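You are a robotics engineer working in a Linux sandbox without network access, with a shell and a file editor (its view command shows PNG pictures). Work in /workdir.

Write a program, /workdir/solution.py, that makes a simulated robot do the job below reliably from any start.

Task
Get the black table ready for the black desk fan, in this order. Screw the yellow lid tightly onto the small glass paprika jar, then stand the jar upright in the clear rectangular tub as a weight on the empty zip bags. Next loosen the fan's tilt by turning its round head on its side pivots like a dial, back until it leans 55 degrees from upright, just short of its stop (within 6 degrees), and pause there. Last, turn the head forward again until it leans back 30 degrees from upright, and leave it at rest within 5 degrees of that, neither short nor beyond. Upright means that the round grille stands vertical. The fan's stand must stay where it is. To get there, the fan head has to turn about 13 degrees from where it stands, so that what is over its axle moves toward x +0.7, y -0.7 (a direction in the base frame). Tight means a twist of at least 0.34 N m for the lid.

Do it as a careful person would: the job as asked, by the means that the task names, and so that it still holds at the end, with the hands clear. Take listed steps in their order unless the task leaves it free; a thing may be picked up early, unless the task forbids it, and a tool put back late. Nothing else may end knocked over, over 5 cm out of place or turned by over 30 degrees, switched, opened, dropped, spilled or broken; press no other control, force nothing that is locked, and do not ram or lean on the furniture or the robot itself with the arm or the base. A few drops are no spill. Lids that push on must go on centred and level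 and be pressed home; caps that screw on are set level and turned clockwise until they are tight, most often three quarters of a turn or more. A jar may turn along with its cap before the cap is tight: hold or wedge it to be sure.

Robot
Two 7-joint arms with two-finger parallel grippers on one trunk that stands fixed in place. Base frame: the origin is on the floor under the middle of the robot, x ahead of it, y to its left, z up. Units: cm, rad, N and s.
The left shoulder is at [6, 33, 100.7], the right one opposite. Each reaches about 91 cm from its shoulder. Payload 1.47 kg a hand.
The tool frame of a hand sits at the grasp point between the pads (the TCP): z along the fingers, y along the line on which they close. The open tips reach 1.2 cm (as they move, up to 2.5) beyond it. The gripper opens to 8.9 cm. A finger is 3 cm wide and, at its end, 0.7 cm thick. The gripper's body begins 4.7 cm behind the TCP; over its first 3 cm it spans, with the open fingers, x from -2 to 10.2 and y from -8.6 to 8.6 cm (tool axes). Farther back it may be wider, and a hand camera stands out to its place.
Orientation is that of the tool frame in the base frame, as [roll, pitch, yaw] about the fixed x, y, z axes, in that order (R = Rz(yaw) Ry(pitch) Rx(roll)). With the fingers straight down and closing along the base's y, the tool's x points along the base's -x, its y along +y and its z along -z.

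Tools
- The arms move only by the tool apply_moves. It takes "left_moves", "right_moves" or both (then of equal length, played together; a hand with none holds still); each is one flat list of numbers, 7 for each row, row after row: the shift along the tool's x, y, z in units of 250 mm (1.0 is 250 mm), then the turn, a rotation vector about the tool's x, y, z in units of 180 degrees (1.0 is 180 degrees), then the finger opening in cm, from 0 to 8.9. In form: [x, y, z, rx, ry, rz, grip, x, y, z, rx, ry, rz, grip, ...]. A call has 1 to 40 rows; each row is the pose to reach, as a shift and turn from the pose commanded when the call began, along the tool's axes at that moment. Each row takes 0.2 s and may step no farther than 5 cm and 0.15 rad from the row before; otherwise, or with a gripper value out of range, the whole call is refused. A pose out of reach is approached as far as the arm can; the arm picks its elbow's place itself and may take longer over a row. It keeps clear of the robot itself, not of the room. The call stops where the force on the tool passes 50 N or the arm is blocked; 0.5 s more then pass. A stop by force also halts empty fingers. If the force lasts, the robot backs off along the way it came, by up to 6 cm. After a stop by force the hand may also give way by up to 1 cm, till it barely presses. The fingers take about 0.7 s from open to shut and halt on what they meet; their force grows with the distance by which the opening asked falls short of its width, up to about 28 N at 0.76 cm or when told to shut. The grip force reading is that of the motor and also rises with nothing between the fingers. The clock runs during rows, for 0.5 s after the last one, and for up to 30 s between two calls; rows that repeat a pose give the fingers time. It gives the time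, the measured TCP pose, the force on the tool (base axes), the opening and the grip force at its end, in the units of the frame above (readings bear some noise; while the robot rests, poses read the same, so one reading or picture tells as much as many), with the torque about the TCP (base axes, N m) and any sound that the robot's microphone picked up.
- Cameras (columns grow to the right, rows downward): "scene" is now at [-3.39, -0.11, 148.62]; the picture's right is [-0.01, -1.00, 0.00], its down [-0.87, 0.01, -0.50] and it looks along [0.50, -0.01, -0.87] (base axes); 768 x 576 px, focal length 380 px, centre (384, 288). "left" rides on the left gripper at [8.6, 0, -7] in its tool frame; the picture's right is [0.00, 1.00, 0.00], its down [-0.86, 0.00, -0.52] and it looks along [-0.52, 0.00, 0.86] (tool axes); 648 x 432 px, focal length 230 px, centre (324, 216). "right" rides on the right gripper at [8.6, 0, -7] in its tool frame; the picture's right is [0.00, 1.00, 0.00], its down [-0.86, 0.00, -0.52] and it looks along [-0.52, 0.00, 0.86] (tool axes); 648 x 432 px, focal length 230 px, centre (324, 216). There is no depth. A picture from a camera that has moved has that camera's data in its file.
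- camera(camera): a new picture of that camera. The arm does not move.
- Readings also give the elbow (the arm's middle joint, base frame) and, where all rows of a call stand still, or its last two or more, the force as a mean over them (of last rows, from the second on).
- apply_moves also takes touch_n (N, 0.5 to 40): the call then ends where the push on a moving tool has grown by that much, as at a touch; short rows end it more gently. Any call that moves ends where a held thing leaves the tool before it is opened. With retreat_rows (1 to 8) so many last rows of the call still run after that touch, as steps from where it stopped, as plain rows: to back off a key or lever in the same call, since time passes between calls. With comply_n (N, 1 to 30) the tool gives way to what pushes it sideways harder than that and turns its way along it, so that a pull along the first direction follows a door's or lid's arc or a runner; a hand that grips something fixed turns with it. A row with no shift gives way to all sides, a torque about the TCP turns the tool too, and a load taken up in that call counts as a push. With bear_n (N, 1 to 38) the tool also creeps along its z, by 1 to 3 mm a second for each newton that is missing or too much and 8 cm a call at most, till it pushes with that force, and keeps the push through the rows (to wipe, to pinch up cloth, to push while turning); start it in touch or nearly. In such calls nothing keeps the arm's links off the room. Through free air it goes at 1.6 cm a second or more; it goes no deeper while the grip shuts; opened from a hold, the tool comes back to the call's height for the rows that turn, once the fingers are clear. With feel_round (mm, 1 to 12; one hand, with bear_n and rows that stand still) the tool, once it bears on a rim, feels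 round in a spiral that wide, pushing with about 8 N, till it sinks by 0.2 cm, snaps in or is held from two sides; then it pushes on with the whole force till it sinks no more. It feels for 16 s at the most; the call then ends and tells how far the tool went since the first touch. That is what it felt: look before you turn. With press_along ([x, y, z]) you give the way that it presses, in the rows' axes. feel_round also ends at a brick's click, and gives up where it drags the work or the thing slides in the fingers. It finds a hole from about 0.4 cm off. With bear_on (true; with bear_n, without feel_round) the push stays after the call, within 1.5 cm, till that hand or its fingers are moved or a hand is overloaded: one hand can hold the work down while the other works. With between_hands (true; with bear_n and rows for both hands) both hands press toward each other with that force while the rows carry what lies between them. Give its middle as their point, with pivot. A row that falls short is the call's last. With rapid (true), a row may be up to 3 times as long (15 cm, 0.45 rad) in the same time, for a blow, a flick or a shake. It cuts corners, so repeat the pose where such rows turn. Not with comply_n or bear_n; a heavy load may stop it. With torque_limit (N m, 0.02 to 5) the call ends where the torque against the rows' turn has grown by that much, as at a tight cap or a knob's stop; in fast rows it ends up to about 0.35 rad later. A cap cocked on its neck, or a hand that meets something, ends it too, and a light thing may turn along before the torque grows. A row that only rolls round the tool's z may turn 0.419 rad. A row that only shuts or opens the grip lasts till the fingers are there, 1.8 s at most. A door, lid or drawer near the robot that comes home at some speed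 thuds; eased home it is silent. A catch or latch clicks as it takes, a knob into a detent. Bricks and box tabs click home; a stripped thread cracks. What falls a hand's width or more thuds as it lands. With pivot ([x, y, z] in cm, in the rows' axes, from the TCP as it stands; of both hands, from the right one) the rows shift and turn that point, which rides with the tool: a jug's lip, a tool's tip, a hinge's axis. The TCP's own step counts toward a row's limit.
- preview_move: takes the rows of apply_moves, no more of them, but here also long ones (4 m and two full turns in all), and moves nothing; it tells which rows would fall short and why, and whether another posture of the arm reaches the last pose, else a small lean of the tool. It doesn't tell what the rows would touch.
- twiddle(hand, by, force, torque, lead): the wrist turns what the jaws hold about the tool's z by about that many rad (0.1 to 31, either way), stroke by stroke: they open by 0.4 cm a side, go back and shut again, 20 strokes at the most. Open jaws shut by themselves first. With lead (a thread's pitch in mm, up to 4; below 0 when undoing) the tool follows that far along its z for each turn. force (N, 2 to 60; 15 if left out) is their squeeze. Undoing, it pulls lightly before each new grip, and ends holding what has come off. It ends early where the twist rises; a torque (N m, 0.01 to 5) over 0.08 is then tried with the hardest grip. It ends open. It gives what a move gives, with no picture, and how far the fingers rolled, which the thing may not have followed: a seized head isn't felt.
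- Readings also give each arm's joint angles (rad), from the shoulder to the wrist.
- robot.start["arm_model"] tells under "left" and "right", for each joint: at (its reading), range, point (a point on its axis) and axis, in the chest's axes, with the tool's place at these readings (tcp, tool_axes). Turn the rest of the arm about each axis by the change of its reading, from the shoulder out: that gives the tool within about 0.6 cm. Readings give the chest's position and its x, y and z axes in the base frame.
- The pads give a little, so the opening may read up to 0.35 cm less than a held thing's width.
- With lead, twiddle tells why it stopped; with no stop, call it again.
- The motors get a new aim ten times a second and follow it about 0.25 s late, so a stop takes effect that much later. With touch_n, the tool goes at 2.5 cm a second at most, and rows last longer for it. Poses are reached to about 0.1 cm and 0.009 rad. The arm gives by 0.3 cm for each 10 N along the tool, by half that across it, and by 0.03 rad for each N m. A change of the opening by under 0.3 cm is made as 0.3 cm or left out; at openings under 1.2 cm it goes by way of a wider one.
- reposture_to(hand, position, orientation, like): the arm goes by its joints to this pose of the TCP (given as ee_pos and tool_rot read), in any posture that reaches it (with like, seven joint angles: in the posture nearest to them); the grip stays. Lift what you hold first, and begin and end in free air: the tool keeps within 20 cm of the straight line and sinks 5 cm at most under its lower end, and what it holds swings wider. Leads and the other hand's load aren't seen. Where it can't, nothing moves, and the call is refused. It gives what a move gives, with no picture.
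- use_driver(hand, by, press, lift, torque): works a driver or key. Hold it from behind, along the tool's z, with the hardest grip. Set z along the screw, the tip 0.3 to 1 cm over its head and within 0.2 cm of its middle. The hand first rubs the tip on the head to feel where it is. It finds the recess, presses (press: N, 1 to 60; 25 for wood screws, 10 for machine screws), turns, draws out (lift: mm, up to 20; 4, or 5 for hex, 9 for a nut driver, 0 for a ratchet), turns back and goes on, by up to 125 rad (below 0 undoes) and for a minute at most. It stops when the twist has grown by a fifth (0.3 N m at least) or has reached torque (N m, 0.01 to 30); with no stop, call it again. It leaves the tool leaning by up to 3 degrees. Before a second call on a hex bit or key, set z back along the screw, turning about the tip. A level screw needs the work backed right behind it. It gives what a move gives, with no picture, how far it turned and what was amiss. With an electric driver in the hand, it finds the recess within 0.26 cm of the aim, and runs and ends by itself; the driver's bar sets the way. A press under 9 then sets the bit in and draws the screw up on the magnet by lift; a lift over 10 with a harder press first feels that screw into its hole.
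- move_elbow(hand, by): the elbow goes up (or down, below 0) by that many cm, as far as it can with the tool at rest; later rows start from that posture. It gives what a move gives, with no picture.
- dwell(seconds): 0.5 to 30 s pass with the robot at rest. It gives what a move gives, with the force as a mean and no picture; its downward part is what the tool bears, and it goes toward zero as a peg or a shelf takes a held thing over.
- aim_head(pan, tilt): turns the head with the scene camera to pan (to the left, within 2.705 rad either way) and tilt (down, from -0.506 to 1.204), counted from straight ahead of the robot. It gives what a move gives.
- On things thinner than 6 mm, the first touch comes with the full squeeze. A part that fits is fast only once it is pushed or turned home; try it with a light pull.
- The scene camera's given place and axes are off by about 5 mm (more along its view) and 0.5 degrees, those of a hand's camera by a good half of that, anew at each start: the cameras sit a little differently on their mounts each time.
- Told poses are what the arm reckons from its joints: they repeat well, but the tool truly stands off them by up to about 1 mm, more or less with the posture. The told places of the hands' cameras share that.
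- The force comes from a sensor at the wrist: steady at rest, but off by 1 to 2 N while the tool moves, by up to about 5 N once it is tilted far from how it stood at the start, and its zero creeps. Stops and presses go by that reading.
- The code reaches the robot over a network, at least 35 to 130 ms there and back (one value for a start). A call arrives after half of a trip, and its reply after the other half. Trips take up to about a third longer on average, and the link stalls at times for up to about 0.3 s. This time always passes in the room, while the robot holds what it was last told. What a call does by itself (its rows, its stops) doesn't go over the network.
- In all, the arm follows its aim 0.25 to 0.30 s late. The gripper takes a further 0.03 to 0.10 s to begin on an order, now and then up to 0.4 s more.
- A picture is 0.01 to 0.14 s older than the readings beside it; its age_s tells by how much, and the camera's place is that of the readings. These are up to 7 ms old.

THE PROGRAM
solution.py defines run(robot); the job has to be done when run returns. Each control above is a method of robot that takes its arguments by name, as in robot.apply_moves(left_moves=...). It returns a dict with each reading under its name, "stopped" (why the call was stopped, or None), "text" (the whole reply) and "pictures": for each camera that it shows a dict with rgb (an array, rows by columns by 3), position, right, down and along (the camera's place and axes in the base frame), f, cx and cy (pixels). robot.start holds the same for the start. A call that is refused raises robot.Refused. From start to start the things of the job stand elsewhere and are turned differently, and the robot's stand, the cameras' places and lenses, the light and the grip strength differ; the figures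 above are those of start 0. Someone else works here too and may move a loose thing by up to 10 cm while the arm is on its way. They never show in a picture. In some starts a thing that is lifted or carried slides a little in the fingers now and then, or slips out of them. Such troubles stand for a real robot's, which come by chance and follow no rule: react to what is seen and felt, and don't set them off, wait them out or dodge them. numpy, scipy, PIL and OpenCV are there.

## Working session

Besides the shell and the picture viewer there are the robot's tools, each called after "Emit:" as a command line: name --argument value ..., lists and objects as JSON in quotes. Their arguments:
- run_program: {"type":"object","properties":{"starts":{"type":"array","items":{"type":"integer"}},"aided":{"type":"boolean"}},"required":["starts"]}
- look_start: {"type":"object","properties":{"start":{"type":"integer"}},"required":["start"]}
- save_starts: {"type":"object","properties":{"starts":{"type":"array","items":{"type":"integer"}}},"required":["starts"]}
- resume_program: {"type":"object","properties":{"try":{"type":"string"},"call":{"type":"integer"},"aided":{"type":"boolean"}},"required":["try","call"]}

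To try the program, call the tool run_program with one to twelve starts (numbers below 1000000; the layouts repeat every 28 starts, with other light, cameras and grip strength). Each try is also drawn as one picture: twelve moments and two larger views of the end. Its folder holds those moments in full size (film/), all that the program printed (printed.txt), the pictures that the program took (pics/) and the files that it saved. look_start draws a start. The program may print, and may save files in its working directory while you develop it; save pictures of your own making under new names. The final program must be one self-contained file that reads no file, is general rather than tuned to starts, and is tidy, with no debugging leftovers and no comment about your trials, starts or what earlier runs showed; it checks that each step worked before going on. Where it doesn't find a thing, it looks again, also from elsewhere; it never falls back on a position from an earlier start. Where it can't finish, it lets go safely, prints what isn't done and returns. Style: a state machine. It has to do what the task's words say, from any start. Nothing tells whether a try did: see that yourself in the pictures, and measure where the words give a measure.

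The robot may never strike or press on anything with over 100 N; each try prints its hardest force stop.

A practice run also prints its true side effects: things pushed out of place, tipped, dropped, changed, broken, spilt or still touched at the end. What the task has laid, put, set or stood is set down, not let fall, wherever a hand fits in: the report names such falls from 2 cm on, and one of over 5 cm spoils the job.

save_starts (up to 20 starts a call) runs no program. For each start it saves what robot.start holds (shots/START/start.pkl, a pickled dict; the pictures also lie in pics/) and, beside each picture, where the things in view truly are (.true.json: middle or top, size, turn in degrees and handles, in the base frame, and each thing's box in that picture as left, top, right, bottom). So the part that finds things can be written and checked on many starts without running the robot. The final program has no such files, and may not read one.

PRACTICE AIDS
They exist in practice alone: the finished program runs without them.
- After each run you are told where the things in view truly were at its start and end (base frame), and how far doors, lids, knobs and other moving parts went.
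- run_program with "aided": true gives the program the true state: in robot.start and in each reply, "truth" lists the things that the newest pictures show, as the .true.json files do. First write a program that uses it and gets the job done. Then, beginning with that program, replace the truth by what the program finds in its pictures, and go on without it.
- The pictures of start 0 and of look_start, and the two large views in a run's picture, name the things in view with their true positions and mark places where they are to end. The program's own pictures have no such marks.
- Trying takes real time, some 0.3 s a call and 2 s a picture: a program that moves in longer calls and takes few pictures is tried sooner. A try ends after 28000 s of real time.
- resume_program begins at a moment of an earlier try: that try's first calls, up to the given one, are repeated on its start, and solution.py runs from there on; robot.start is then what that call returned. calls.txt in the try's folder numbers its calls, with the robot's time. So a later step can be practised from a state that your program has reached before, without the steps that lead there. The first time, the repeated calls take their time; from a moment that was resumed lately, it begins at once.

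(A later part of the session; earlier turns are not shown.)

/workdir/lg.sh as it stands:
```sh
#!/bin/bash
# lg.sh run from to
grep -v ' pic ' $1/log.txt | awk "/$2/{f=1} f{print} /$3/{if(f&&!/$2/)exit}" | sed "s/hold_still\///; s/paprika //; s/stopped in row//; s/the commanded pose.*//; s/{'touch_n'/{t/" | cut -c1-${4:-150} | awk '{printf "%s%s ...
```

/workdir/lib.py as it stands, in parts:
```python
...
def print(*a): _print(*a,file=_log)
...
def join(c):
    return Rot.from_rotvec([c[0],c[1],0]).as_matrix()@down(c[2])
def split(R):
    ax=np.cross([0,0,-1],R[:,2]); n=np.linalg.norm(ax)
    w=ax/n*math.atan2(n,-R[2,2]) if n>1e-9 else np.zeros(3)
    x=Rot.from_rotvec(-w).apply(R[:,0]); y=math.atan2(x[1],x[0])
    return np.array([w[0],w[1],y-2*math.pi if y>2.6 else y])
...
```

```bash
cd /workdir && python rep.py runs/026_* | cut -c1-500; tail -qn1 runs/026_*/log.txt; ./lg.sh runs/026_start58 'STATE carry_jar' 'STATE check_fan' 170 | grep -v 'look r\|park' | head -40;  ./lg.sh runs/026_start78 'STATE pick_lid' 'STATE seat_lid' 190 | head -20
```

```text
026_start58 survey calibrate locate_jar pick_lid bring_lid hold_jar seat_lid screw_lid tighten_lid pick_jar pick_jar carry_jar recover survey pick_jar carry_jar place_jar check_jar check_fan tilt_back check_fan pause tilt_forward check_fan finish | seat0.01 tw0.50/6 carry_jar:SETBACK the right hand was stopped: stopped in row 8 (right hand): the held thing left the tool; the commanded fan42.92 fan55.92 fan30.37 | surveyS0.3=0.33 tub=0.35
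026_start78 nominal | seat-0.06 tw0.50/6 fan42.17 fan56.78 fan29.34 | 
cpu 20.293374983 rss 163
cpu 13.591687129 rss 157

STATE carry_jar
93 move/carry_jar r [46.35, -10.63, 88.74] yaw -1.40 F [-0.1, 0.3, -1.6] Mz 0.02 w 4.22 | T lid [46.3, -10.6, 91.7] 0 -132.0 | T jar [46.3, -10.6, 87.2] 0 117.0
94 move/carry_jar r [41.81, 6.12, 88.78] yaw -0.40 F [-0.4, 0.3, -0.2] Mz 0.01 w 0.0 STOP 8 (right hand): the held thing left the tool; | T lid [42.9, 2.0, 81.5] 0 -88.0 | T jar [43.0, 2.0, 77.0] 0 161.0
SETBACK the right hand was stopped: 8 (right hand): the held thing left the tool; 
STATE recover
95 let_go/withdraw r [41.82, 6.12, 95.79] yaw -0.41 F [-0.4, 0.6, -0.3] Mz 0.02 w 0.0 | T lid [42.7, 2.0, 81.5] 1 -88.0 | T jar [42.7, 2.1, 77.0] 1 162.0
STATE survey
STATE pick_jar
106 picture_from/pick_jar r [42.89, 2.03, 92.98] yaw 0.16 F [-0.7, 0.0, -0.2] Mz 0.01 w 6.49 | pinpoint [42.68 2.05 72. ] 0.67 0.25
108 picture_from/pick_jar r [42.72, 2.03, 85.98] yaw 0.16 F [-0.6, 0.2, 0.0] Mz 0.01 w 6.49 | pinpoint [42.61 2.02 72. ] 0.63 0.25
110 lower_freely/pick_jar r {t: 4} [42.79, 2.01, 78.61] yaw 0.16 F [-0.7, 0.1, 0.0] Mz 0.02 w 6.49 
111 set_grip r [42.79, 2.01, 78.63] yaw 0.16 F [-0.5, -0.1, 0.1] Mz 0.02 w 4.28 ('q', [0.4, 0.4, 0.3, 2.1, -0.2, 0.7, 0.8]) | T lid [42.7, 1.9, 81.5] 1 -88.0 | T jar [42.7, 2.0, 77.0] 1 162.0
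STATE carry_jar
112 move/carry_jar r [42.79, 1.91, 88.65] yaw 0.16 F [-0.4, 0.3, -1.8] Mz 0.0 w 4.28 | T lid [42.7, 1.8, 91.5] 1 -88.0 | T jar [42.7, 1.9, 87.1] 1 162.0
113 move/carry_jar r [39.22, 13.84, 88.81] yaw 0.01 F [-0.2, 0.2, -1.4] Mz 0.0 w 4.28 | T lid [39.1, 13.8, 91.7] 1 -96.0 | T jar [39.2, 13.8, 87.2] 1 153.0 | T jar [39.1, 13.8, 87.2] 1 153.0 | tub [40. 25.6 0. ] 0.38
STATE place_jar
115 move/place_jar r [40.08, 25.67, 88.64] yaw -0.00 F [-0.4, 0.1, -1.9] Mz 0.01 w 4.28 | T lid [40.0, 25.6, 91.5] 1 -97.0 | T jar [40.0, 25.7, 87.0] 1 152.0
116 place_jar r {t: 3} [39.93, 25.52, 81.12] yaw -0.00 F [-0.6, -0.1, -1.4] Mz 0.0 w 4.28 | T lid [39.9, 25.5, 84.0] 1 -97.0 | T jar [39.9, 25.5, 79.5] 1 152.0
117 place_jar r {t: 3} [40.02, 25.63, 79.2] yaw -0.00 F [-0.6, -0.1, 0.2] Mz 0.02 w 4.28 STOP 12 (right hand): the force on the tool changed by as much as was asked; | T lid [40.0, 25.6, 82.1] 1 -97.0 | T jar [39.9, 25.6, 77.6] 1 152.0
118 set_grip r [40.02, 25.63, 79.2] yaw -0.00 F [-0.6, 0.2, -0.2] Mz 0.01 w 6.26 | T lid [40.2, 25.6, 82.1] 1 -97.0 | T jar [40.1, 25.6, 77.6] 1 152.0
119 let_go/place_jar r [40.08, 25.61, 86.06] yaw -0.00 F [-0.7, -0.1, -0.1] Mz 0.01 w 6.26 
STATE check_jar
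120 picture_from/check_jar r [40.01, 25.62, 92.65] yaw -0.00 F [-0.3, 0.3, -0.2] Mz 0.01 w 6.26 | pinpoint [40.12 25.57 81.2 ] 0.62 0.25
STATE check_fan


STATE pick_lid
24 move/lead_left l [37.12, 25.94, 105.99] yaw 1.00 F [0.4, 0.1, 0.0] Mz 0.0 w 7.01 
25 move/lead_left l [42.93, 20.08, 102.03] yaw 0.61 F [0.5, -0.3, 0.4] Mz 0.08 w 7.01 
26 ready_left/pick_lid l {'by': 30} [42.96, 20.07, 101.99] yaw 0.61 F [0.3, -0.6, 0.2] Mz 0.09 w 7.01 ('q', [0.5, -0.4, 0.4, 2.6, -1.3, 1.2, 2.3]) 
27 picture_from/pick_lid r [40.01, -17.89, 90.05] yaw 2.72 F [0.7, -0.1, 0.2] Mz 0.0 w 6.0 | pinpoint [ 39.99 -17.9 72. ] 0.87 0.3
29 picture_from/pick_lid r [39.96, -17.99, 80.01] yaw 2.71 F [0.2, -0.3, 0.0] Mz 0.01 w 6.0 | pinpoint [ 39.91 -17.9 72. ] 0.8 0.3
31 lower_freely/pick_lid r {t: 4} [40.05, -17.81, 74.63] yaw 2.72 F [0.3, 0.0, 0.5] Mz 0.0 w 6.0 
32 set_grip r [40.04, -17.85, 74.61] yaw 2.71 F [0.2, -0.1, 0.5] Mz 0.0 w 3.92 ('q', [-0.9, 0.6, 1.2, 2.5, -1.1, 0.7, -1.5]) | T lid [40.1, -17.9, 72.9] 0 -90.0 | depth 2.8 0.61
STATE bring_lid
34 rise/bring_lid r [39.98, -17.84, 86.65] yaw 2.72 F [0.1, -0.2, 0.2] Mz 0.0 w 3.92 | T lid [40.0, -17.9, 84.9] 0 -90.0
35 move/bring_lid r [48.68, -16.84, 89.96] yaw 0.14 F [0.2, 0.2, -0.1] Mz 0.0 w 3.92 | T lid [48.7, -16.9, 88.6] 0 122.0
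STATE hold_jar
36 preview every row is in reach | T lid [48.6, -16.8, 88.7] 0 122.0
37 move/lead_left l [34.69, -6.65, 88.68] yaw 0.13 F [0.4, -0.9, 0.1] Mz 0.12 w 7.01 | T lid [48.6, -16.9, 88.7] 0 122.0 | pinpoint [ 48.83 -16.91 72. ] 0.37 0.2
39 move/lead_left l [40.2, -17.99, 85.77] yaw 0.13 F [0.3, -0.4, 0.3] Mz 0.06 w 7.01 | pinpoint [ 48.84 -16.95 72. ] 0.37 0.2
41 move/lead_left l [42.14, -17.83, 77.2] yaw 0.14 F [0.5, -0.3, 0.0] Mz 0.05 w 7.01 | pinpoint [ 48.8 -16.93 72. ] 0.39 0.2
43 move/hold_jar l [47.88, -16.96, 75.73] yaw 0.13 F [0.1, -0.9, 0.0] Mz 0.12 w 7.01 
44 set_grip l [47.87, -16.96, 75.75] yaw 0.13 F [-0.2, 0.0, 0.1] Mz 0.06 w 4.13 ('q', [0.9, 1.0, 0.4, 1.6, -1.9, 1.5, 2.5]) | T jar [48.7, -16.8, 77.0] 0 -98.0
STATE seat_lid
```

Emit:
run_program --starts '[76,85,90,95,97,100,103,105,107,108,110,111]' --aided true

```text
start 76: the program ran to its end; ended at 315 s after 173 calls; force stops 0; side effects: none; picture: runs/027_start76/film.png
truly, at the start (base frame, cm): paprika jar middle [32.1, -19.4, 77.0], turned -109.0 degrees; clear tub middle [35.8, 21.5, 75.2], turned -104.0 degrees; fan head middle [57.9, -14.3, 82.2], turned to 42.0 degrees (shut 0.0, open 60.0); fan rotor middle [57.7, -14.1, 82.5], turned to -0.0 degrees (shut 0.0, open 360.0); clear cup middle [57.7, 13.6, 79.5], turned -90.0 degrees; lid middle [35.0, -13.0, 72.9], turned -90.0 degrees; zip bag middle [40.4, 6.3, 72.1]; desk fan middle [60.7, -17.1, 77.7], turned -136.0 degrees; box front flap middle [61.2, 35.1, 92.7], turned to -0.0 degrees (shut 0.0, open 170.0); fan switch middle [67.5, -18.1, 74.7], slid to 0.0 (shut 0.0, open 1.4); zip bag middle [35.4, 21.5, 72.6]; zip bag middle [39.9, 22.0, 72.5]; zip bag middle [40.7, 22.0, 72.4];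 zip bag middle [36.2, 22.6, 72.7]; zip bag middle [32.7, 21.7, 72.5]; glove pack middle [63.3, 35.2, 92.2], its own corners [[54.0, 39.7, 86.6], [57.0, 27.1, 86.6], [76.7, 31.7, 93.1], [73.8, 44.4, 93.1]], 84% lying open
truly, at the end (base frame, cm): paprika jar middle [35.2, 20.8, 77.6], turned -119.0 degrees; clear tub middle [35.8, 21.5, 75.2], turned -104.0 degrees; fan head middle [58.0, -14.3, 82.3], turned to 29.0 degrees (shut 0.0, open 60.0); snack bag middle [36.7, 63.0, 94.4], turned 88.0 degrees; snack bag middle [36.3, 65.3, 89.5], turned -34.0 degrees; snack bag middle [41.5, 67.7, 93.1], turned -115.0 degrees; snack bag middle [27.2, 70.8, 88.3], turned 90.0 degrees; snack bag middle [32.0, 66.0, 86.3], turned 144.0 degrees; snack bag middle [41.6, 63.9, 82.3], turned -120.0 degrees; snack bag middle [32.9, 68.0, 81.0], turned 40.0 degrees; fan rotor middle [57.7, -14.1, 82.5], turned to -0.0 degrees (shut 0.0, open 360.0); pink bowl middle [33.8, 47.0, 76.4], turned -90.0 degrees; macaroni puff middle [27.3, 51.4, 73.2], turned -11.0 degrees; macaroni puff middle [27.3, 49.9, 73.1], turned 83.0 degrees; macaroni puff middle [27.0, 48.4, 73.1], turned -79.0 degrees; macaroni puff middle [28.9, 50.9, 73.2], turned 49.0 degrees
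truly, parts that move: fan head turns from 0 (shut) to 60 (open) degrees: 42 at the start, 29 to 56.2 on the way, 29 at the end; fan rotor turns from 0 (shut) to 360 (open) degrees: -0 at the start, -0 to -0 on the way, -0 at the end; box front flap turns from 0 (shut) to 170 (open) degrees: -0 at the start, -0 to -0 on the way, -0 at the end; fan switch slides from 0 (shut) to 14 (open) mm: 0 at the start, 0 to 0 on the way, 0 at the end
All done.

start 85: the program ran to its end; ended at 349 s after 191 calls; force stops 0; side effects: none; picture: runs/027_start85/film.png
truly, at the start (base frame, cm): paprika jar middle [43.1, -11.5, 77.0], turned 7.0 degrees; clear tub middle [34.5, 15.6, 75.2], turned -89.0 degrees; fan head middle [57.9, -24.3, 82.2], turned to 42.0 degrees (shut 0.0, open 60.0); clear cup middle [57.7, 3.6, 79.5], turned -90.0 degrees; box front flap middle [61.2, 25.1, 92.7], turned to -0.0 degrees (shut 0.0, open 170.0); zip bag middle [40.4, -3.7, 72.1]; zip bag middle [34.0, 15.5, 72.6]; glove pack middle [63.3, 25.2, 92.2], its own corners [[54.0, 29.7, 86.6], [57.0, 17.1, 86.6], [76.7, 21.7, 93.1], [73.8, 34.4, 93.1]], 84% lying open; zip bag middle [38.3, 17.1, 72.5]; zip bag middle [34.5, 16.8, 72.7]; zip bag middle [39.0, 17.4, 72.4]; zip bag middle [31.4, 15.0, 72.5]; zip bag middle [29.5, 16.6, 72.6]; zip bag middle [29.4, 16.2, 72.4]; fan rotor middle [57.7, -24.1, 82.5], turned to -0.0 degrees (shut 0.0, open 360.0); macaroni puff middle [35.3, 28.7, 73.1], turned -45.0 degrees
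truly, at the end (base frame, cm): paprika jar middle [34.5, 15.1, 77.6], turned 15.0 degrees; clear tub middle [34.5, 15.6, 75.2], turned -89.0 degrees; fan head middle [58.0, -24.4, 82.3], turned to 28.6 degrees (shut 0.0, open 60.0); snack bag middle [36.7, 53.0, 94.4], turned 88.0 degrees; snack bag middle [30.4, 61.6, 92.8], turned -65.0 degrees; snack bag middle [30.6, 67.1, 95.6], turned -20.0 degrees; snack bag middle [36.3, 55.3, 89.5], turned -34.0 degrees; snack bag middle [27.2, 60.8, 88.3], turned 90.0 degrees; snack bag middle [41.5, 57.7, 93.1], turned -115.0 degrees; snack bag middle [32.0, 56.0, 86.3], turned 144.0 degrees; snack bag middle [44.3, 63.0, 97.0], turned 47.0 degrees; snack bag middle [30.2, 69.2, 90.5], turned -82.0 degrees; snack bag middle [35.5, 71.9, 92.4], turned 40.0 degrees; fan rotor middle [57.8, -24.1, 82.5], turned to -0.0 degrees (shut 0.0, open 360.0); snack bag middle [45.3, 67.9, 93.9], turned -26.0 degrees; snack bag middle [29.8, 70.8, 87.0], turned -14.0 degrees
truly, parts that move: fan head turns from 0 (shut) to 60 (open) degrees: 42 at the start, 28.6 to 56.2 on the way, 28.6 at the end; box front flap turns from 0 (shut) to 170 (open) degrees: -0 at the start, -0 to -0 on the way, -0 at the end; fan rotor turns from 0 (shut) to 360 (open) degrees: -0 at the start, -0 to -0 on the way, -0 at the end; box back flap turns from 0 (shut) to 170 (open) degrees: -0 at the start, -0 to -0 on the way, -0 at the end; fan switch slides from 0 (shut) to 14 (open) mm: 0 at the start, 0 to 0 on the way, -0 at the end
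carry_jar: the jar has slid in the fingers
All done.

start 90: the program ran to its end; ended at 326 s after 170 calls; force stops 0; side effects: none; picture: runs/027_start90/film.png
truly, at the start (base frame, cm): paprika jar middle [37.2, -9.2, 77.0], turned 138.0 degrees; clear tub middle [39.5, 20.6, 75.2], turned -89.0 degrees; fan head middle [62.9, -19.3, 82.2], turned to 42.0 degrees (shut 0.0, open 60.0); clear cup middle [62.7, 8.6, 79.5], turned -90.0 degrees; zip bag middle [45.4, 1.3, 72.1]; fan rotor middle [62.7, -19.1, 82.5], turned to -0.0 degrees (shut 0.0, open 360.0); zip bag middle [39.0, 20.5, 72.6]; zip bag middle [43.3, 22.1, 72.5]; zip bag middle [44.0, 22.4, 72.4]; box front flap middle [66.2, 30.1, 92.7], turned to -0.0 degrees (shut 0.0, open 170.0); zip bag middle [39.5, 21.8, 72.7]; zip bag middle [36.4, 20.0, 72.5]; lid middle [40.0, -18.0, 72.9], turned -90.0 degrees; glove pack middle [68.3, 30.2, 92.2], its own corners [[59.0, 34.7, 86.6], [62.0, 22.1, 86.6], [81.7, 26.7, 93.1], [78.8, 39.4, 93.1]], 84% lying open; zip bag middle [34.4, 21.2, 72.4]; zip bag middle [34.5, 21.6, 72.6]
truly, at the end (base frame, cm): paprika jar middle [38.9, 20.9, 77.6], turned 137.0 degrees; clear tub middle [39.5, 20.6, 75.2], turned -89.0 degrees; fan head middle [62.9, -19.3, 82.3], turned to 27.9 degrees (shut 0.0, open 60.0); snack bag middle [41.7, 58.0, 94.4], turned 88.0 degrees; snack bag middle [32.2, 65.8, 88.3], turned 90.0 degrees; snack bag middle [41.3, 60.3, 89.5], turned -34.0 degrees; snack bag middle [37.0, 61.0, 86.3], turned 144.0 degrees; snack bag middle [46.5, 62.7, 93.1], turned -115.0 degrees; snack bag middle [37.9, 63.0, 81.0], turned 40.0 degrees; fan rotor middle [62.7, -19.0, 82.5], turned to 0.0 degrees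 (shut 0.0, open 360.0); snack bag middle [43.9, 66.5, 84.6], turned -153.0 degrees; snack bag middle [46.6, 58.9, 82.3], turned -120.0 degrees; snack bag middle [50.1, 69.3, 89.7], turned -10.0 degrees; macaroni puff middle [32.3, 46.4, 73.2], turned -11.0 degrees; macaroni puff middle [32.9, 47.8, 73.1], turned -103.0 degrees; pink bowl middle [38.8, 42.0, 76.4], turned -90.0 degrees
truly, parts that move: fan head turns from 0 (shut) to 60 (open) degrees: 42 at the start, 27.9 to 55.9 on the way, 27.9 at the end; fan rotor turns from 0 (shut) to 360 (open) degrees: -0 at the start, -0 to -0 on the way, 0 at the end; box front flap turns from 0 (shut) to 170 (open) degrees: -0 at the start, -0 to -0 on the way, -0 at the end; fan switch slides from 0 (shut) to 14 (open) mm: 0 at the start, 0 to 0 on the way, -0 at the end
All done.

start 95: the program ran to its end; ended at 304 s after 171 calls; force stops 0; side effects: none; picture: runs/027_start95/film.png
truly, at the start (base frame, cm): paprika jar middle [39.9, -16.7, 77.0], turned -1.0 degrees; clear tub middle [39.5, 15.6, 75.2], turned -89.0 degrees; fan head middle [62.9, -24.3, 82.2], turned to 42.0 degrees (shut 0.0, open 60.0); zip bag middle [39.0, 15.5, 72.6]; zip bag middle [36.4, 15.0, 72.5]; clear cup middle [62.7, 3.6, 79.5], turned -90.0 degrees; zip bag middle [39.5, 16.8, 72.7]; zip bag middle [45.4, -3.7, 72.1]; zip bag middle [34.5, 16.6, 72.6]; zip bag middle [34.4, 16.2, 72.4]; zip bag middle [43.3, 17.1, 72.5]; zip bag middle [44.0, 17.4, 72.4]; box front flap middle [66.2, 25.1, 92.7], turned to -0.0 degrees (shut 0.0, open 170.0); glove pack middle [68.3, 25.2, 92.2], its own corners [[59.0, 29.7, 86.6], [62.0, 17.1, 86.6], [81.7, 21.7, 93.1], [78.8, 34.4, 93.1]], 84% lying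 open; lid middle [40.0, -23.0, 72.9], turned -90.0 degrees; macaroni puff middle [38.6, 28.6, 73.1], turned 69.0 degrees
truly, at the end (base frame, cm): paprika jar middle [40.1, 14.3, 77.6], turned 6.0 degrees; clear tub middle [39.5, 15.6, 75.2], turned -89.0 degrees; fan head middle [62.8, -24.3, 82.3], turned to 29.7 degrees (shut 0.0, open 60.0); snack bag middle [35.4, 61.6, 92.8], turned -65.0 degrees; snack bag middle [41.7, 53.0, 94.4], turned 88.0 degrees; snack bag middle [35.6, 67.1, 95.6], turned -20.0 degrees; snack bag middle [32.2, 60.8, 88.3], turned 90.0 degrees; snack bag middle [41.3, 55.3, 89.5], turned -34.0 degrees; snack bag middle [37.0, 56.0, 86.3], turned 144.0 degrees; snack bag middle [46.5, 57.7, 93.1], turned -115.0 degrees; snack bag middle [35.2, 69.2, 90.5], turned -82.0 degrees; snack bag middle [49.3, 63.0, 97.0], turned 47.0 degrees; snack bag middle [40.5, 71.9, 92.4], turned 40.0 degrees; snack bag middle [34.8, 70.8, 87.0], turned -14.0 degrees; fan rotor middle [62.6, -24.0, 82.5], turned to 0.0 degrees (shut 0.0, open 360.0); snack bag middle [37.9, 58.0, 81.0], turned 40.0 degrees
truly, parts that move: fan head turns from 0 (shut) to 60 (open) degrees: 42 at the start, 29.7 to 55.1 on the way, 29.7 at the end; box front flap turns from 0 (shut) to 170 (open) degrees: -0 at the start, -0 to -0 on the way, -0 at the end; fan rotor turns from 0 (shut) to 360 (open) degrees: -0 at the start, -0 to -0 on the way, 0 at the end; fan switch slides from 0 (shut) to 14 (open) mm: 0 at the start, 0 to 0 on the way, 0 at the end
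All done.

start 97: the program ran to its end; ended at 305 s after 168 calls; force stops 0; side effects: none; picture: runs/027_start97/film.png
truly, at the start (base frame, cm): paprika jar middle [37.3, -25.7, 77.0], turned 3.0 degrees; clear tub middle [39.5, 20.6, 75.2], turned -89.0 degrees; fan head middle [62.9, -19.3, 82.2], turned to 42.0 degrees (shut 0.0, open 60.0); clear cup middle [62.7, 8.6, 79.5], turned -90.0 degrees; fan rotor middle [62.7, -19.1, 82.5], turned to -0.0 degrees (shut 0.0, open 360.0); zip bag middle [45.4, 1.3, 72.1]; box front flap middle [66.2, 30.1, 92.7], turned to -0.0 degrees (shut 0.0, open 170.0); glove pack middle [68.3, 30.2, 92.2], its own corners [[59.0, 34.7, 86.6], [62.0, 22.1, 86.6], [81.7, 26.7, 93.1], [78.8, 39.4, 93.1]], 84% lying open; lid middle [40.0, -18.0, 72.9], turned -90.0 degrees; zip bag middle [39.0, 20.5, 72.6]; zip bag middle [43.3, 22.1, 72.5]; zip bag middle [44.0, 22.4, 72.4]; zip bag middle [39.5, 21.8, 72.7]; zip bag middle [36.4, 20.0, 72.5]; zip bag middle [34.4, 21.2, 72.4]; box back flap middle [75.7, 32.3, 92.7], turned to -0.0 degrees (shut 0.0, open 170.0)
truly, at the end (base frame, cm): paprika jar middle [39.2, 20.7, 77.6], turned 18.0 degrees; clear tub middle [39.5, 20.6, 75.2], turned -89.0 degrees; fan head middle [63.0, -19.4, 82.3], turned to 29.2 degrees (shut 0.0, open 60.0); snack bag middle [41.7, 58.0, 94.4], turned 88.0 degrees; snack bag middle [35.4, 66.6, 92.8], turned -65.0 degrees; snack bag middle [32.2, 65.8, 88.3], turned 90.0 degrees; snack bag middle [41.3, 60.3, 89.5], turned -34.0 degrees; snack bag middle [37.0, 61.0, 86.3], turned 144.0 degrees; snack bag middle [46.5, 62.7, 93.1], turned -115.0 degrees; snack bag middle [49.3, 68.0, 97.0], turned 47.0 degrees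; snack bag middle [37.9, 63.0, 81.0], turned 40.0 degrees; fan rotor middle [62.7, -19.1, 82.5], turned to -0.0 degrees (shut 0.0, open 360.0); snack bag middle [43.9, 66.5, 84.6], turned -153.0 degrees; snack bag middle [46.6, 58.9, 82.3], turned -120.0 degrees; snack bag middle [50.3, 72.9, 93.9], turned -26.0 degrees; snack bag middle [50.1, 69.3, 89.7], turned -10.0 degrees
truly, parts that move: fan head turns from 0 (shut) to 60 (open) degrees: 42 at the start, 29.2 to 55.1 on the way, 29.2 at the end; fan rotor turns from 0 (shut) to 360 (open) degrees: -0 at the start, -0 to -0 on the way, -0 at the end; box front flap turns from 0 (shut) to 170 (open) degrees: -0 at the start, -0 to -0 on the way, -0 at the end; box back flap turns from 0 (shut) to 170 (open) degrees: -0 at the start, -0 to -0 on the way, -0 at the end; fan switch slides from 0 (shut) to 14 (open) mm: 0 at the start, 0 to 0 on the way, 0 at the end
All done.

start 100: the program ran to its end; ended at 372 s after 199 calls; force stops 0; side effects: none; picture: runs/027_start100/film.png
truly, at the start (base frame, cm): paprika jar middle [47.2, -18.4, 77.0], turned -58.0 degrees; clear tub middle [39.5, 25.6, 75.2], turned -89.0 degrees; fan head middle [62.9, -14.3, 82.2], turned to 42.0 degrees (shut 0.0, open 60.0); zip bag middle [45.4, 6.3, 72.1]; clear cup middle [62.7, 13.6, 79.5], turned -90.0 degrees; lid middle [40.0, -13.0, 72.9], turned -90.0 degrees; fan rotor middle [62.7, -14.1, 82.5], turned to -0.0 degrees (shut 0.0, open 360.0); zip bag middle [39.0, 25.5, 72.6]; zip bag middle [36.4, 25.0, 72.5]; zip bag middle [39.5, 26.8, 72.7]; zip bag middle [34.4, 26.2, 72.4]; zip bag middle [34.5, 26.6, 72.6]; zip bag middle [43.3, 27.1, 72.5]; zip bag middle [44.0, 27.4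, 72.4]; box front flap middle [66.2, 35.1, 92.7], turned to -0.0 degrees (shut 0.0, open 170.0)
truly, at the end (base frame, cm): paprika jar middle [39.6, 26.4, 77.6], turned 147.0 degrees; clear tub middle [39.5, 25.6, 75.2], turned -89.0 degrees; fan head middle [62.8, -14.3, 82.3], turned to 29.3 degrees (shut 0.0, open 60.0); snack bag middle [41.7, 63.0, 94.4], turned 88.0 degrees; snack bag middle [41.3, 65.3, 89.5], turned -34.0 degrees; snack bag middle [37.0, 66.0, 86.3], turned 144.0 degrees; snack bag middle [46.5, 67.7, 93.1], turned -115.0 degrees; snack bag middle [37.9, 68.0, 81.0], turned 40.0 degrees; snack bag middle [46.6, 63.9, 82.3], turned -120.0 degrees; pink bowl middle [38.8, 47.0, 76.4], turned -90.0 degrees; fan rotor middle [62.5, -14.0, 82.5], turned to 0.1 degrees (shut 0.0, open 360.0); macaroni puff middle [32.3, 51.4, 73.2], turned -11.0 degrees; macaroni puff middle [32.0, 48.4, 73.1], turned -79.0 degrees; macaroni puff middle [32.3, 49.9, 73.1], turned 83.0 degrees; macaroni puff middle [32.9, 52.8, 73.1], turned -103.0 degrees; macaroni puff middle [33.9, 50.9, 73.2], turned 49.0 degrees
truly, parts that move: fan head turns from 0 (shut) to 60 (open) degrees: 42 at the start, 29.3 to 55.1 on the way, 29.3 at the end; fan rotor turns from 0 (shut) to 360 (open) degrees: -0 at the start, -0 to 0.1 on the way, 0.1 at the end; box front flap turns from 0 (shut) to 170 (open) degrees: -0 at the start, -0 to -0 on the way, -0 at the end; fan switch slides from 0 (shut) to 14 (open) mm: 0 at the start, 0 to 0 on the way, 0 at the end
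All done.

start 103: the program ran to its end; ended at 316 s after 171 calls; force stops 0; side effects: none; picture: runs/027_start103/film.png
truly, at the start (base frame, cm): paprika jar middle [51.2, -22.3, 77.0], turned -167.0 degrees; clear tub middle [44.5, 20.6, 75.2], turned -89.0 degrees; fan head middle [67.9, -19.3, 82.2], turned to 42.0 degrees (shut 0.0, open 60.0); lid middle [45.0, -18.0, 72.9], turned -90.0 degrees; zip bag middle [41.4, 20.0, 72.5]; zip bag middle [44.0, 20.5, 72.6]; zip bag middle [39.5, 21.6, 72.6]; zip bag middle [39.4, 21.2, 72.4]; zip bag middle [50.4, 1.3, 72.1]; zip bag middle [44.5, 21.8, 72.7]; fan rotor middle [67.7, -19.1, 82.5], turned to -0.0 degrees (shut 0.0, open 360.0); zip bag middle [48.3, 22.1, 72.5]; clear cup middle [67.7, 8.6, 79.5], turned -90.0 degrees; zip bag middle [49.0, 22.4, 72.4]; box front flap middle [71.2, 30.1, 92.7], turned to -0.0 degrees (shut 0.0, open 170.0)
truly, at the end (base frame, cm): paprika jar middle [45.1, 21.8, 77.6], turned 54.0 degrees; clear tub middle [44.5, 20.6, 75.2], turned -89.0 degrees; fan head middle [68.0, -19.4, 82.3], turned to 28.7 degrees (shut 0.0, open 60.0); snack bag middle [46.7, 58.0, 94.4], turned 88.0 degrees; snack bag middle [37.2, 65.8, 88.3], turned 90.0 degrees; snack bag middle [46.3, 60.3, 89.5], turned -34.0 degrees; snack bag middle [42.0, 61.0, 86.3], turned 144.0 degrees; snack bag middle [51.5, 62.7, 93.1], turned -115.0 degrees; snack bag middle [54.3, 68.0, 97.0], turned 47.0 degrees; snack bag middle [42.9, 63.0, 81.0], turned 40.0 degrees; fan rotor middle [67.8, -19.1, 82.5], turned to -0.0 degrees (shut 0.0, open 360.0); snack bag middle [48.9, 66.5, 84.6], turned -153.0 degrees; snack bag middle [51.6, 58.9, 82.3], turned -120.0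 degrees; macaroni puff middle [37.3, 46.4, 73.2], turned -11.0 degrees; macaroni puff middle [37.9, 47.8, 73.1], turned -103.0 degrees; macaroni puff middle [37.3, 44.9, 73.1], turned 83.0 degrees
truly, parts that move: fan head turns from 0 (shut) to 60 (open) degrees: 42 at the start, 28.7 to 55.3 on the way, 28.7 at the end; fan rotor turns from 0 (shut) to 360 (open) degrees: -0 at the start, -0 to -0 on the way, -0 at the end; box front flap turns from 0 (shut) to 170 (open) degrees: -0 at the start, -0 to -0 on the way, -0 at the end; fan switch slides from 0 (shut) to 14 (open) mm: 0 at the start, 0 to 0 on the way, 0 at the end
All done.

start 105: the program ran to its end; ended at 308 s after 173 calls; force stops 0; side effects: none; picture: runs/027_start105/film.png
truly, at the start (base frame, cm): paprika jar middle [36.5, -19.2, 77.0], turned -144.0 degrees; clear tub middle [34.5, 25.6, 75.2], turned -89.0 degrees; fan head middle [57.9, -14.3, 82.2], turned to 42.0 degrees (shut 0.0, open 60.0); clear cup middle [57.7, 13.6, 79.5], turned -90.0 degrees; zip bag middle [40.4, 6.3, 72.1]; box front flap middle [61.2, 35.1, 92.7], turned to -0.0 degrees (shut 0.0, open 170.0); fan rotor middle [57.7, -14.1, 82.5], turned to -0.0 degrees (shut 0.0, open 360.0); zip bag middle [34.0, 25.5, 72.6]; zip bag middle [31.4, 25.0, 72.5]; zip bag middle [38.3, 27.1, 72.5]; zip bag middle [34.5, 26.8, 72.7]; zip bag middle [39.0, 27.4, 72.4]; glove pack middle [63.3, 35.2, 92.2], its own corners [[54.0, 39.7, 86.6], [57.0, 27.1, 86.6], [76.7, 31.7, 93.1], [73.8, 44.4, 93.1]], 84% lying open; lid middle [35.0, -13.0, 72.9], turned -90.0 degrees; zip bag middle [29.4, 26.2, 72.4]; zip bag middle [29.5, 26.6, 72.6]
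truly, at the end (base frame, cm): paprika jar middle [35.2, 24.7, 77.6], turned -134.0 degrees; clear tub middle [34.5, 25.6, 75.2], turned -89.0 degrees; fan head middle [58.0, -14.3, 82.3], turned to 30.8 degrees (shut 0.0, open 60.0); snack bag middle [36.7, 63.0, 94.4], turned 88.0 degrees; snack bag middle [36.3, 65.3, 89.5], turned -34.0 degrees; snack bag middle [41.5, 67.7, 93.1], turned -115.0 degrees; snack bag middle [27.2, 70.8, 88.3], turned 90.0 degrees; snack bag middle [32.0, 66.0, 86.3], turned 144.0 degrees; snack bag middle [41.6, 63.9, 82.3], turned -120.0 degrees; snack bag middle [32.9, 68.0, 81.0], turned 40.0 degrees; fan rotor middle [57.7, -14.0, 82.5], turned to 0.0 degrees (shut 0.0, open 360.0); pink bowl middle [33.8, 47.0, 76.4], turned -90.0 degrees; macaroni puff middle [27.3, 51.4, 73.2], turned -11.0 degrees; macaroni puff middle [27.3, 49.9, 73.1], turned 83.0 degrees; macaroni puff middle [27.0, 48.4, 73.1], turned -79.0 degrees; macaroni puff middle [28.9, 50.9, 73.2], turned 49.0 degrees
truly, parts that move: fan head turns from 0 (shut) to 60 (open) degrees: 42 at the start, 30.8 to 55.2 on the way, 30.8 at the end; box front flap turns from 0 (shut) to 170 (open) degrees: -0 at the start, -0 to -0 on the way, -0 at the end; fan rotor turns from 0 (shut) to 360 (open) degrees: -0 at the start, -0 to -0 on the way, 0 at the end; fan switch slides from 0 (shut) to 14 (open) mm: 0 at the start, 0 to 0 on the way, 0 at the end
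All done.

start 107: the program ran to its end; ended at 311 s after 173 calls; force stops 0; side effects: none; picture: runs/027_start107/film.png
truly, at the start (base frame, cm): paprika jar middle [42.0, -24.9, 77.0], turned 72.0 degrees; clear tub middle [44.5, 20.6, 75.2], turned -89.0 degrees; fan head middle [67.9, -19.3, 82.2], turned to 42.0 degrees (shut 0.0, open 60.0); fan rotor middle [67.7, -19.1, 82.5], turned to -0.0 degrees (shut 0.0, open 360.0); lid middle [45.0, -18.0, 72.9], turned -90.0 degrees; box front flap middle [71.2, 30.1, 92.7], turned to -0.0 degrees (shut 0.0, open 170.0); clear cup middle [67.7, 8.6, 79.5], turned -90.0 degrees; glove pack middle [73.3, 30.3, 92.2], its own corners [[64.0, 34.7, 86.6], [66.9, 22.1, 86.6], [86.7, 26.7, 93.1], [83.7, 39.4, 93.1]], 84% lying open; zip bag middle [50.4, 1.3, 72.1]; zip bag middle [44.0, 20.5, 72.6]; desk fan middle [70.7, -22.1, 77.7], turned -136.0 degrees; zip bag middle [41.4, 20.0, 72.5]; zip bag middle [44.5, 21.8, 72.7]; zip bag middle [48.2, 22.1, 72.5]; zip bag middle [39.5, 21.6, 72.6]; zip bag middle [39.4, 21.2, 72.4]
truly, at the end (base frame, cm): paprika jar middle [44.8, 19.9, 77.6], turned 94.0 degrees; clear tub middle [44.5, 20.6, 75.2], turned -89.0 degrees; fan head middle [67.9, -19.3, 82.3], turned to 28.5 degrees (shut 0.0, open 60.0); snack bag middle [40.4, 66.6, 92.8], turned -65.0 degrees; snack bag middle [46.6, 58.0, 94.4], turned 88.0 degrees; snack bag middle [40.6, 72.1, 95.6], turned -20.0 degrees; snack bag middle [37.1, 65.8, 88.3], turned 90.0 degrees; snack bag middle [46.3, 60.3, 89.5], turned -34.0 degrees; snack bag middle [42.0, 61.0, 86.3], turned 144.0 degrees; snack bag middle [51.5, 62.7, 93.1], turned -115.0 degrees; snack bag middle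 [40.2, 74.2, 90.5], turned -82.0 degrees; snack bag middle [54.3, 68.1, 97.0], turned 47.0 degrees; snack bag middle [39.8, 75.8, 87.0], turned -14.0 degrees; snack bag middle [42.9, 63.0, 81.0], turned 40.0 degrees; snack bag middle [45.5, 76.9, 92.4], turned 40.0 degrees; fan rotor middle [67.6, -19.1, 82.5], turned to -0.0 degrees (shut 0.0, open 360.0)
truly, parts that move: fan head turns from 0 (shut) to 60 (open) degrees: 42 at the start, 28.5 to 54.9 on the way, 28.5 at the end; fan rotor turns from 0 (shut) to 360 (open) degrees: -0 at the start, -0 to -0 on the way, -0 at the end; box front flap turns from 0 (shut) to 170 (open) degrees: -0 at the start, -0 to -0 on the way, -0 at the end; fan switch slides from 0 (shut) to 14 (open) mm: 0 at the start, 0 to 0 on the way, 0 at the end
All done.

start 108: the program ran to its end; ended at 325 s after 172 calls; force stops 0; side effects: none; picture: runs/027_start108/film.png
truly, at the start (base frame, cm): paprika jar middle [40.6, -10.8, 77.0], turned 175.0 degrees; clear tub middle [45.8, 10.7, 75.2], turned -74.0 degrees; fan head middle [67.9, -24.3, 82.2], turned to 42.0 degrees (shut 0.0, open 60.0); lid middle [45.0, -23.0, 72.9], turned -90.0 degrees; fan rotor middle [67.7, -24.1, 82.5], turned to -0.0 degrees (shut 0.0, open 360.0); clear cup middle [67.7, 3.6, 79.5], turned -90.0 degrees; box front flap middle [71.2, 25.1, 92.7], turned to -0.0 degrees (shut 0.0, open 170.0); zip bag middle [45.4, 10.5, 72.6]; zip bag middle [43.0, 9.3, 72.5]; glove pack middle [73.3, 25.3, 92.2], its own corners [[64.0, 29.7, 86.6], [66.9, 17.1, 86.6], [86.7, 21.7, 93.1], [83.7, 34.4, 93.1]], 84% lying open; zip bag middle [50.4, -3.7, 72.1]; zip bag middle [45.6, 11.9, 72.7]; zip bag middle [40.8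, 10.4, 72.6]; zip bag middle [40.8, 10.0, 72.4]; zip bag middle [49.1, 13.1, 72.5]; zip bag middle [49.8, 13.6, 72.4]
truly, at the end (base frame, cm): paprika jar middle [45.7, 11.2, 77.6], turned -169.0 degrees; clear tub middle [45.8, 10.7, 75.2], turned -74.0 degrees; fan head middle [67.9, -24.3, 82.3], turned to 31.3 degrees (shut 0.0, open 60.0); snack bag middle [40.4, 61.6, 92.8], turned -65.0 degrees; snack bag middle [40.6, 67.1, 95.6], turned -20.0 degrees; snack bag middle [46.6, 53.0, 94.4], turned 88.0 degrees; snack bag middle [37.1, 60.8, 88.3], turned 90.0 degrees; snack bag middle [46.3, 55.3, 89.5], turned -34.0 degrees; snack bag middle [42.0, 56.0, 86.3], turned 144.0 degrees; snack bag middle [40.2, 69.2, 90.5], turned -82.0 degrees; snack bag middle [51.5, 57.7, 93.1], turned -115.0 degrees; snack bag middle [39.8, 70.8, 87.0], turned -14.0 degrees; snack bag middle [54.3, 63.1, 97.0], turned 47.0 degrees; snack bag middle [45.5, 71.9, 92.4], turned 40.0 degrees; snack bag middle [42.9, 58.0, 81.0], turned 40.0 degrees; fan rotor middle [67.7, -24.1, 82.5], turned to 0.0 degrees (shut 0.0, open 360.0)
truly, parts that move: fan head turns from 0 (shut) to 60 (open) degrees: 42 at the start, 31.3 to 53.9 on the way, 31.3 at the end; fan rotor turns from 0 (shut) to 360 (open) degrees: -0 at the start, -0 to -0 on the way, 0 at the end; box front flap turns from 0 (shut) to 170 (open) degrees: -0 at the start, -0 to -0 on the way, -0 at the end; fan switch slides from 0 (shut) to 14 (open) mm: 0 at the start, 0 to 0 on the way, 0 at the end
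All done.

start 110: the program ran to its end; ended at 323 s after 178 calls; force stops 0; side effects: none; picture: runs/027_start110/film.png
truly, at the start (base frame, cm): paprika jar middle [34.4, -24.6, 77.0], turned -93.0 degrees; clear tub middle [42.0, 18.0, 75.2], turned -83.0 degrees; fan head middle [62.9, -19.3, 82.2], turned to 42.0 degrees (shut 0.0, open 60.0); zip bag middle [39.0, 17.1, 72.5]; zip bag middle [45.4, 1.3, 72.1]; zip bag middle [41.6, 17.9, 72.6]; zip bag middle [37.0, 18.5, 72.6]; zip bag middle [37.0, 18.1, 72.4]; clear cup middle [62.7, 8.6, 79.5], turned -90.0 degrees; zip bag middle [41.9, 19.2, 72.7]; zip bag middle [45.6, 19.9, 72.5]; zip bag middle [46.4, 20.2, 72.4]; box front flap middle [66.2, 30.1, 92.7], turned to -0.0 degrees (shut 0.0, open 170.0); glove pack middle [68.3, 30.2, 92.2], its own corners [[59.0, 34.7, 86.6], [62.0, 22.1, 86.6], [81.7, 26.7, 93.1], [78.8, 39.4, 93.1]], 84% lying open; lid middle [40.0, -18.0, 72.9], turned -90.0 degrees; fan rotor middle [62.7, -19.1, 82.5], turned to -0.0 degrees (shut 0.0, open 360.0)
truly, at the end (base frame, cm): paprika jar middle [41.4, 17.6, 77.6], turned -69.0 degrees; clear tub middle [42.0, 18.0, 75.2], turned -83.0 degrees; fan head middle [62.9, -19.3, 82.3], turned to 28.9 degrees (shut 0.0, open 60.0); snack bag middle [41.7, 58.0, 94.4], turned 88.0 degrees; snack bag middle [35.4, 66.6, 92.8], turned -65.0 degrees; snack bag middle [35.6, 72.1, 95.6], turned -20.0 degrees; snack bag middle [32.2, 65.8, 88.3], turned 90.0 degrees; snack bag middle [41.3, 60.3, 89.5], turned -34.0 degrees; snack bag middle [37.0, 61.0, 86.3], turned 144.0 degrees; snack bag middle [46.5, 62.7, 93.1], turned -115.0 degrees; snack bag middle [35.2, 74.2, 90.5], turned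 -82.0 degrees; snack bag middle [49.3, 68.0, 97.0], turned 47.0 degrees; snack bag middle [37.9, 63.0, 81.0], turned 40.0 degrees; snack bag middle [40.5, 76.9, 92.4], turned 40.0 degrees; snack bag middle [34.8, 75.8, 87.0], turned -14.0 degrees; fan rotor middle [62.7, -19.1, 82.5], turned to -0.0 degrees (shut 0.0, open 360.0)
truly, parts that move: fan head turns from 0 (shut) to 60 (open) degrees: 42 at the start, 28.9 to 55.6 on the way, 28.9 at the end; box front flap turns from 0 (shut) to 170 (open) degrees: -0 at the start, -0 to -0 on the way, -0 at the end; fan rotor turns from 0 (shut) to 360 (open) degrees: -0 at the start, -0 to -0 on the way, -0 at the end; fan switch slides from 0 (shut) to 14 (open) mm: 0 at the start, 0 to 0 on the way, 0 at the end
All done.

start 111: the program ran to its end; ended at 324 s after 173 calls; force stops 0; side effects: none; picture: runs/027_start111/film.png
truly, at the start (base frame, cm): paprika jar middle [43.1, -11.4, 77.0], turned 3.0 degrees; clear tub middle [34.5, 20.6, 75.2], turned -89.0 degrees; fan head middle [57.9, -19.3, 82.2], turned to 42.0 degrees (shut 0.0, open 60.0); clear cup middle [57.7, 8.6, 79.5], turned -90.0 degrees; box front flap middle [61.2, 30.1, 92.7], turned to -0.0 degrees (shut 0.0, open 170.0); glove pack middle [63.3, 30.2, 92.2], its own corners [[54.0, 34.7, 86.6], [57.0, 22.1, 86.6], [76.7, 26.7, 93.1], [73.8, 39.4, 93.1]], 84% lying open; zip bag middle [40.4, 1.3, 72.1]; zip bag middle [38.3, 22.1, 72.5]; zip bag middle [39.0, 22.4, 72.4]; zip bag middle [34.0, 20.5, 72.6]; zip bag middle [34.5, 21.8, 72.7]; fan rotor middle [57.7, -19.1, 82.5], turned to -0.0 degrees (shut 0.0, open 360.0); box back flap middle [70.7, 32.3, 92.7], turned to -0.0 degrees (shut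 0.0, open 170.0); zip bag middle [31.4, 20.0, 72.5]; zip bag middle [29.5, 21.6, 72.6]; zip bag middle [29.4, 21.2, 72.4]
truly, at the end (base frame, cm): paprika jar middle [32.6, 20.7, 77.6], turned -28.0 degrees; clear tub middle [34.5, 20.6, 75.2], turned -89.0 degrees; fan head middle [58.0, -19.4, 82.3], turned to 28.1 degrees (shut 0.0, open 60.0); snack bag middle [36.7, 58.0, 94.4], turned 88.0 degrees; snack bag middle [30.4, 66.6, 92.8], turned -65.0 degrees; snack bag middle [36.3, 60.3, 89.5], turned -34.0 degrees; snack bag middle [30.6, 72.1, 95.6], turned -20.0 degrees; snack bag middle [41.5, 62.7, 93.1], turned -115.0 degrees; snack bag middle [27.2, 65.8, 88.3], turned 90.0 degrees; snack bag middle [32.0, 61.0, 86.3], turned 144.0 degrees; snack bag middle [44.3, 68.0, 97.0], turned 47.0 degrees; snack bag middle [30.2, 74.2, 90.5], turned -82.0 degrees; fan rotor middle [57.7, -19.1, 82.5], turned to -0.0 degrees (shut 0.0, open 360.0); snack bag middle [35.5, 76.9, 92.4], turned 40.0 degrees; snack bag middle [32.9, 63.0, 81.0], turned 40.0 degrees; snack bag middle [38.9, 66.5, 84.6], turned -153.0 degrees
truly, parts that move: fan head turns from 0 (shut) to 60 (open) degrees: 42 at the start, 28.1 to 56.3 on the way, 28.1 at the end; box front flap turns from 0 (shut) to 170 (open) degrees: -0 at the start, -0 to -0 on the way, -0 at the end; fan rotor turns from 0 (shut) to 360 (open) degrees: -0 at the start, -0 to -0 on the way, -0 at the end; box back flap turns from 0 (shut) to 170 (open) degrees: -0 at the start, -0 to -0 on the way, -0 at the end; fan switch slides from 0 (shut) to 14 (open) mm: 0 at the start, 0 to 0 on the way, 0 at the end
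All done.
```

```bash
cd /workdir && cat > rep.py <<'E'
import sys,re,difflib
nom='survey calibrate locate_jar pick_lid bring_lid hold_jar seat_lid screw_lid tighten_lid pick_jar carry_jar place_jar check_jar check_fan tilt_back check_fan pause tilt_forward check_fan finish'.split()
for r in sys.argv[1:]:
    L=open(r+'/log.txt').read().split('\n'); st=[]; mins={}; cur=''; ex=[]; T={}; pushF=0
    for l in L:
        if l.startswith('STATE'): cur=l.split()[1]; st.append(cur)
        m=re.match(r'   (pinpoint|spot) .*\] (\S+) (\S+)$',l)
        if m: k=cur[:9]+('S' if m[1]=='spot' else '')+m[3]; mins[k]=min(mins.get(k,9),float(m[2]))
        m=re.match(r'   (tub|fan) .*\] (\S+)$',l)
        if m: k=m[1]+cur[:5]; mins[k]=min(mins.get(k,9),float(m[2]))
        if l.startswith('SETBACK') or 'Error' in l: ex.append(cur+':'+l[8:100])
        if l.startswith('   seated'): ex.append('seat'+l.split()[1])
        if l.startswith('   twists'): t=[float(x) for x in l[11:].strip('[] ').split()]; ex.append('tw%.2f/%d'%(max(t),len(t)))
        if l.startswith('   fan') and cur=='check_fan': ex.append('%.1f'%float(l.split(']')[0].split()[-1]))
    extra=['+'+' '.join(st[c:d]) if d>c else '-'+' '.join(nom[a:b]) for t,a,b,c,d in difflib.SequenceMatcher(None,nom,st).get_opcodes() if t!='equal']
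    print(r.split('start')[-1],' '.join(extra),'|',' '.join(ex),'|',' '.join('%s=%.2f'%kv for kv in mins.items() if kv[1]<0.35))
E
python rep.py runs/027_*; ./lg.sh runs/027_start100 'STATE tighten_lid' 'STATE pick_jar' 130 | head -5 | cut -c1-200; grep -c . runs/027_start100/log.txt
```

```text
100 +tilt_forward check_fan | seat-0.01 tw0.50/6 42.3 56.8 33.0 31.2 | tubsurve=0.34 fansurve=0.34
103  | seat0.06 tw0.52/7 41.8 55.2 28.6 | 
105  | seat-0.01 tw0.53/7 41.8 55.1 30.9 | tubsurve=0.31
107  | seat-0.04 tw0.55/8 42.2 55.1 29.2 | 
108  | seat0.0 tw0.51/6 42.3 54.7 32.3 | 
110 +pick_jar | seat0.05 tw0.50/6 42.1 55.6 30.2 | 
111  | seat0.03 tw0.52/9 41.8 56.1 28.3 | 
76 +pick_jar | seat0.09 tw0.54/7 42.1 56.4 29.5 | 
85 +recover survey pick_jar pick_jar carry_jar | seat-0.04 tw0.50/6 carry_jar:the jar has slid in the fingers 41.5 55.6 28.6 | 
90  | seat0.01 tw0.53/6 42.2 56.1 28.6 | 
95  | seat-0.1 tw0.51/7 42.3 55.6 30.0 | 
97  | seat-0.06 tw0.50/6 41.8 55.1 29.2 | 

STATE tighten_lid
65 set_grip r [47.4, -18.62, 83.18] yaw -0.66 F [0.5, 0.1, -0.7] Mz -0.01 w 5.35 | T jar [47.2, -18.5, 77.0] 1 -59.0
66 move/regrip_lid r [47.39, -18.56, 82.96] yaw 0.16 F [0.5, -0.3, -0.1] Mz -0.01 w 5.35 
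67 set_grip r [47.42, -18.56, 82.98] yaw 0.15 F [0.5, 0.4, 0.4] Mz 0.0 w 3.89 ('q', [-0.3, 0.1, 0.6, 2.3, -0.1, 0.7, 0.3]) 
368
```

```bash
cd /workdir && cat > jump.py <<'E'
import sys,re,glob,numpy as np
n=0
for r in sys.argv[1:]:
    try: L=open(r+'/log.txt').read().split('\n')
    except: continue
    n+=1; last={}; cur=''; out=[]
    for l in L:
        if l.startswith('STATE'): cur=l.split()[1]
        m=re.match(r'      T (lid|paprika jar|clear tub|clear cup|fan head) \[([-\d., ]+)\]',l)
        if m:
            p=np.array(eval(m[2])); k=m[1]
            held=(k=='lid' and (p[2]>73.5 or last.get(k,p)[2]>73.5)) or (k=='paprika jar' and (p[2]>77.2 or last.get(k,p)[2]>77.2))
            if k in last and not held and np.linalg.norm((p-last[k])[:2])>1.0: out.append('%s %s %s->%s'%(cur,k,last[k][:2],p[:2]))
            last[k]=p
    if out: print(r.split('/')[1],out[:3])
print(n,'logs')
E
python jump.py runs/01[4-9]_* runs/02*
```

```text
015_start17 ['place_jar clear tub [40.2 15.6]->[37. 22.]']
015_start3 ['pick_jar paprika jar [38.4  4.7]->[38.   3.7]']
015_start4 ['place_jar clear tub [39.5 15.6]->[34.5 21.8]']
021_start58 ['recover clear tub [39.5 25.6]->[40.8 17.9]']
53 logs
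```

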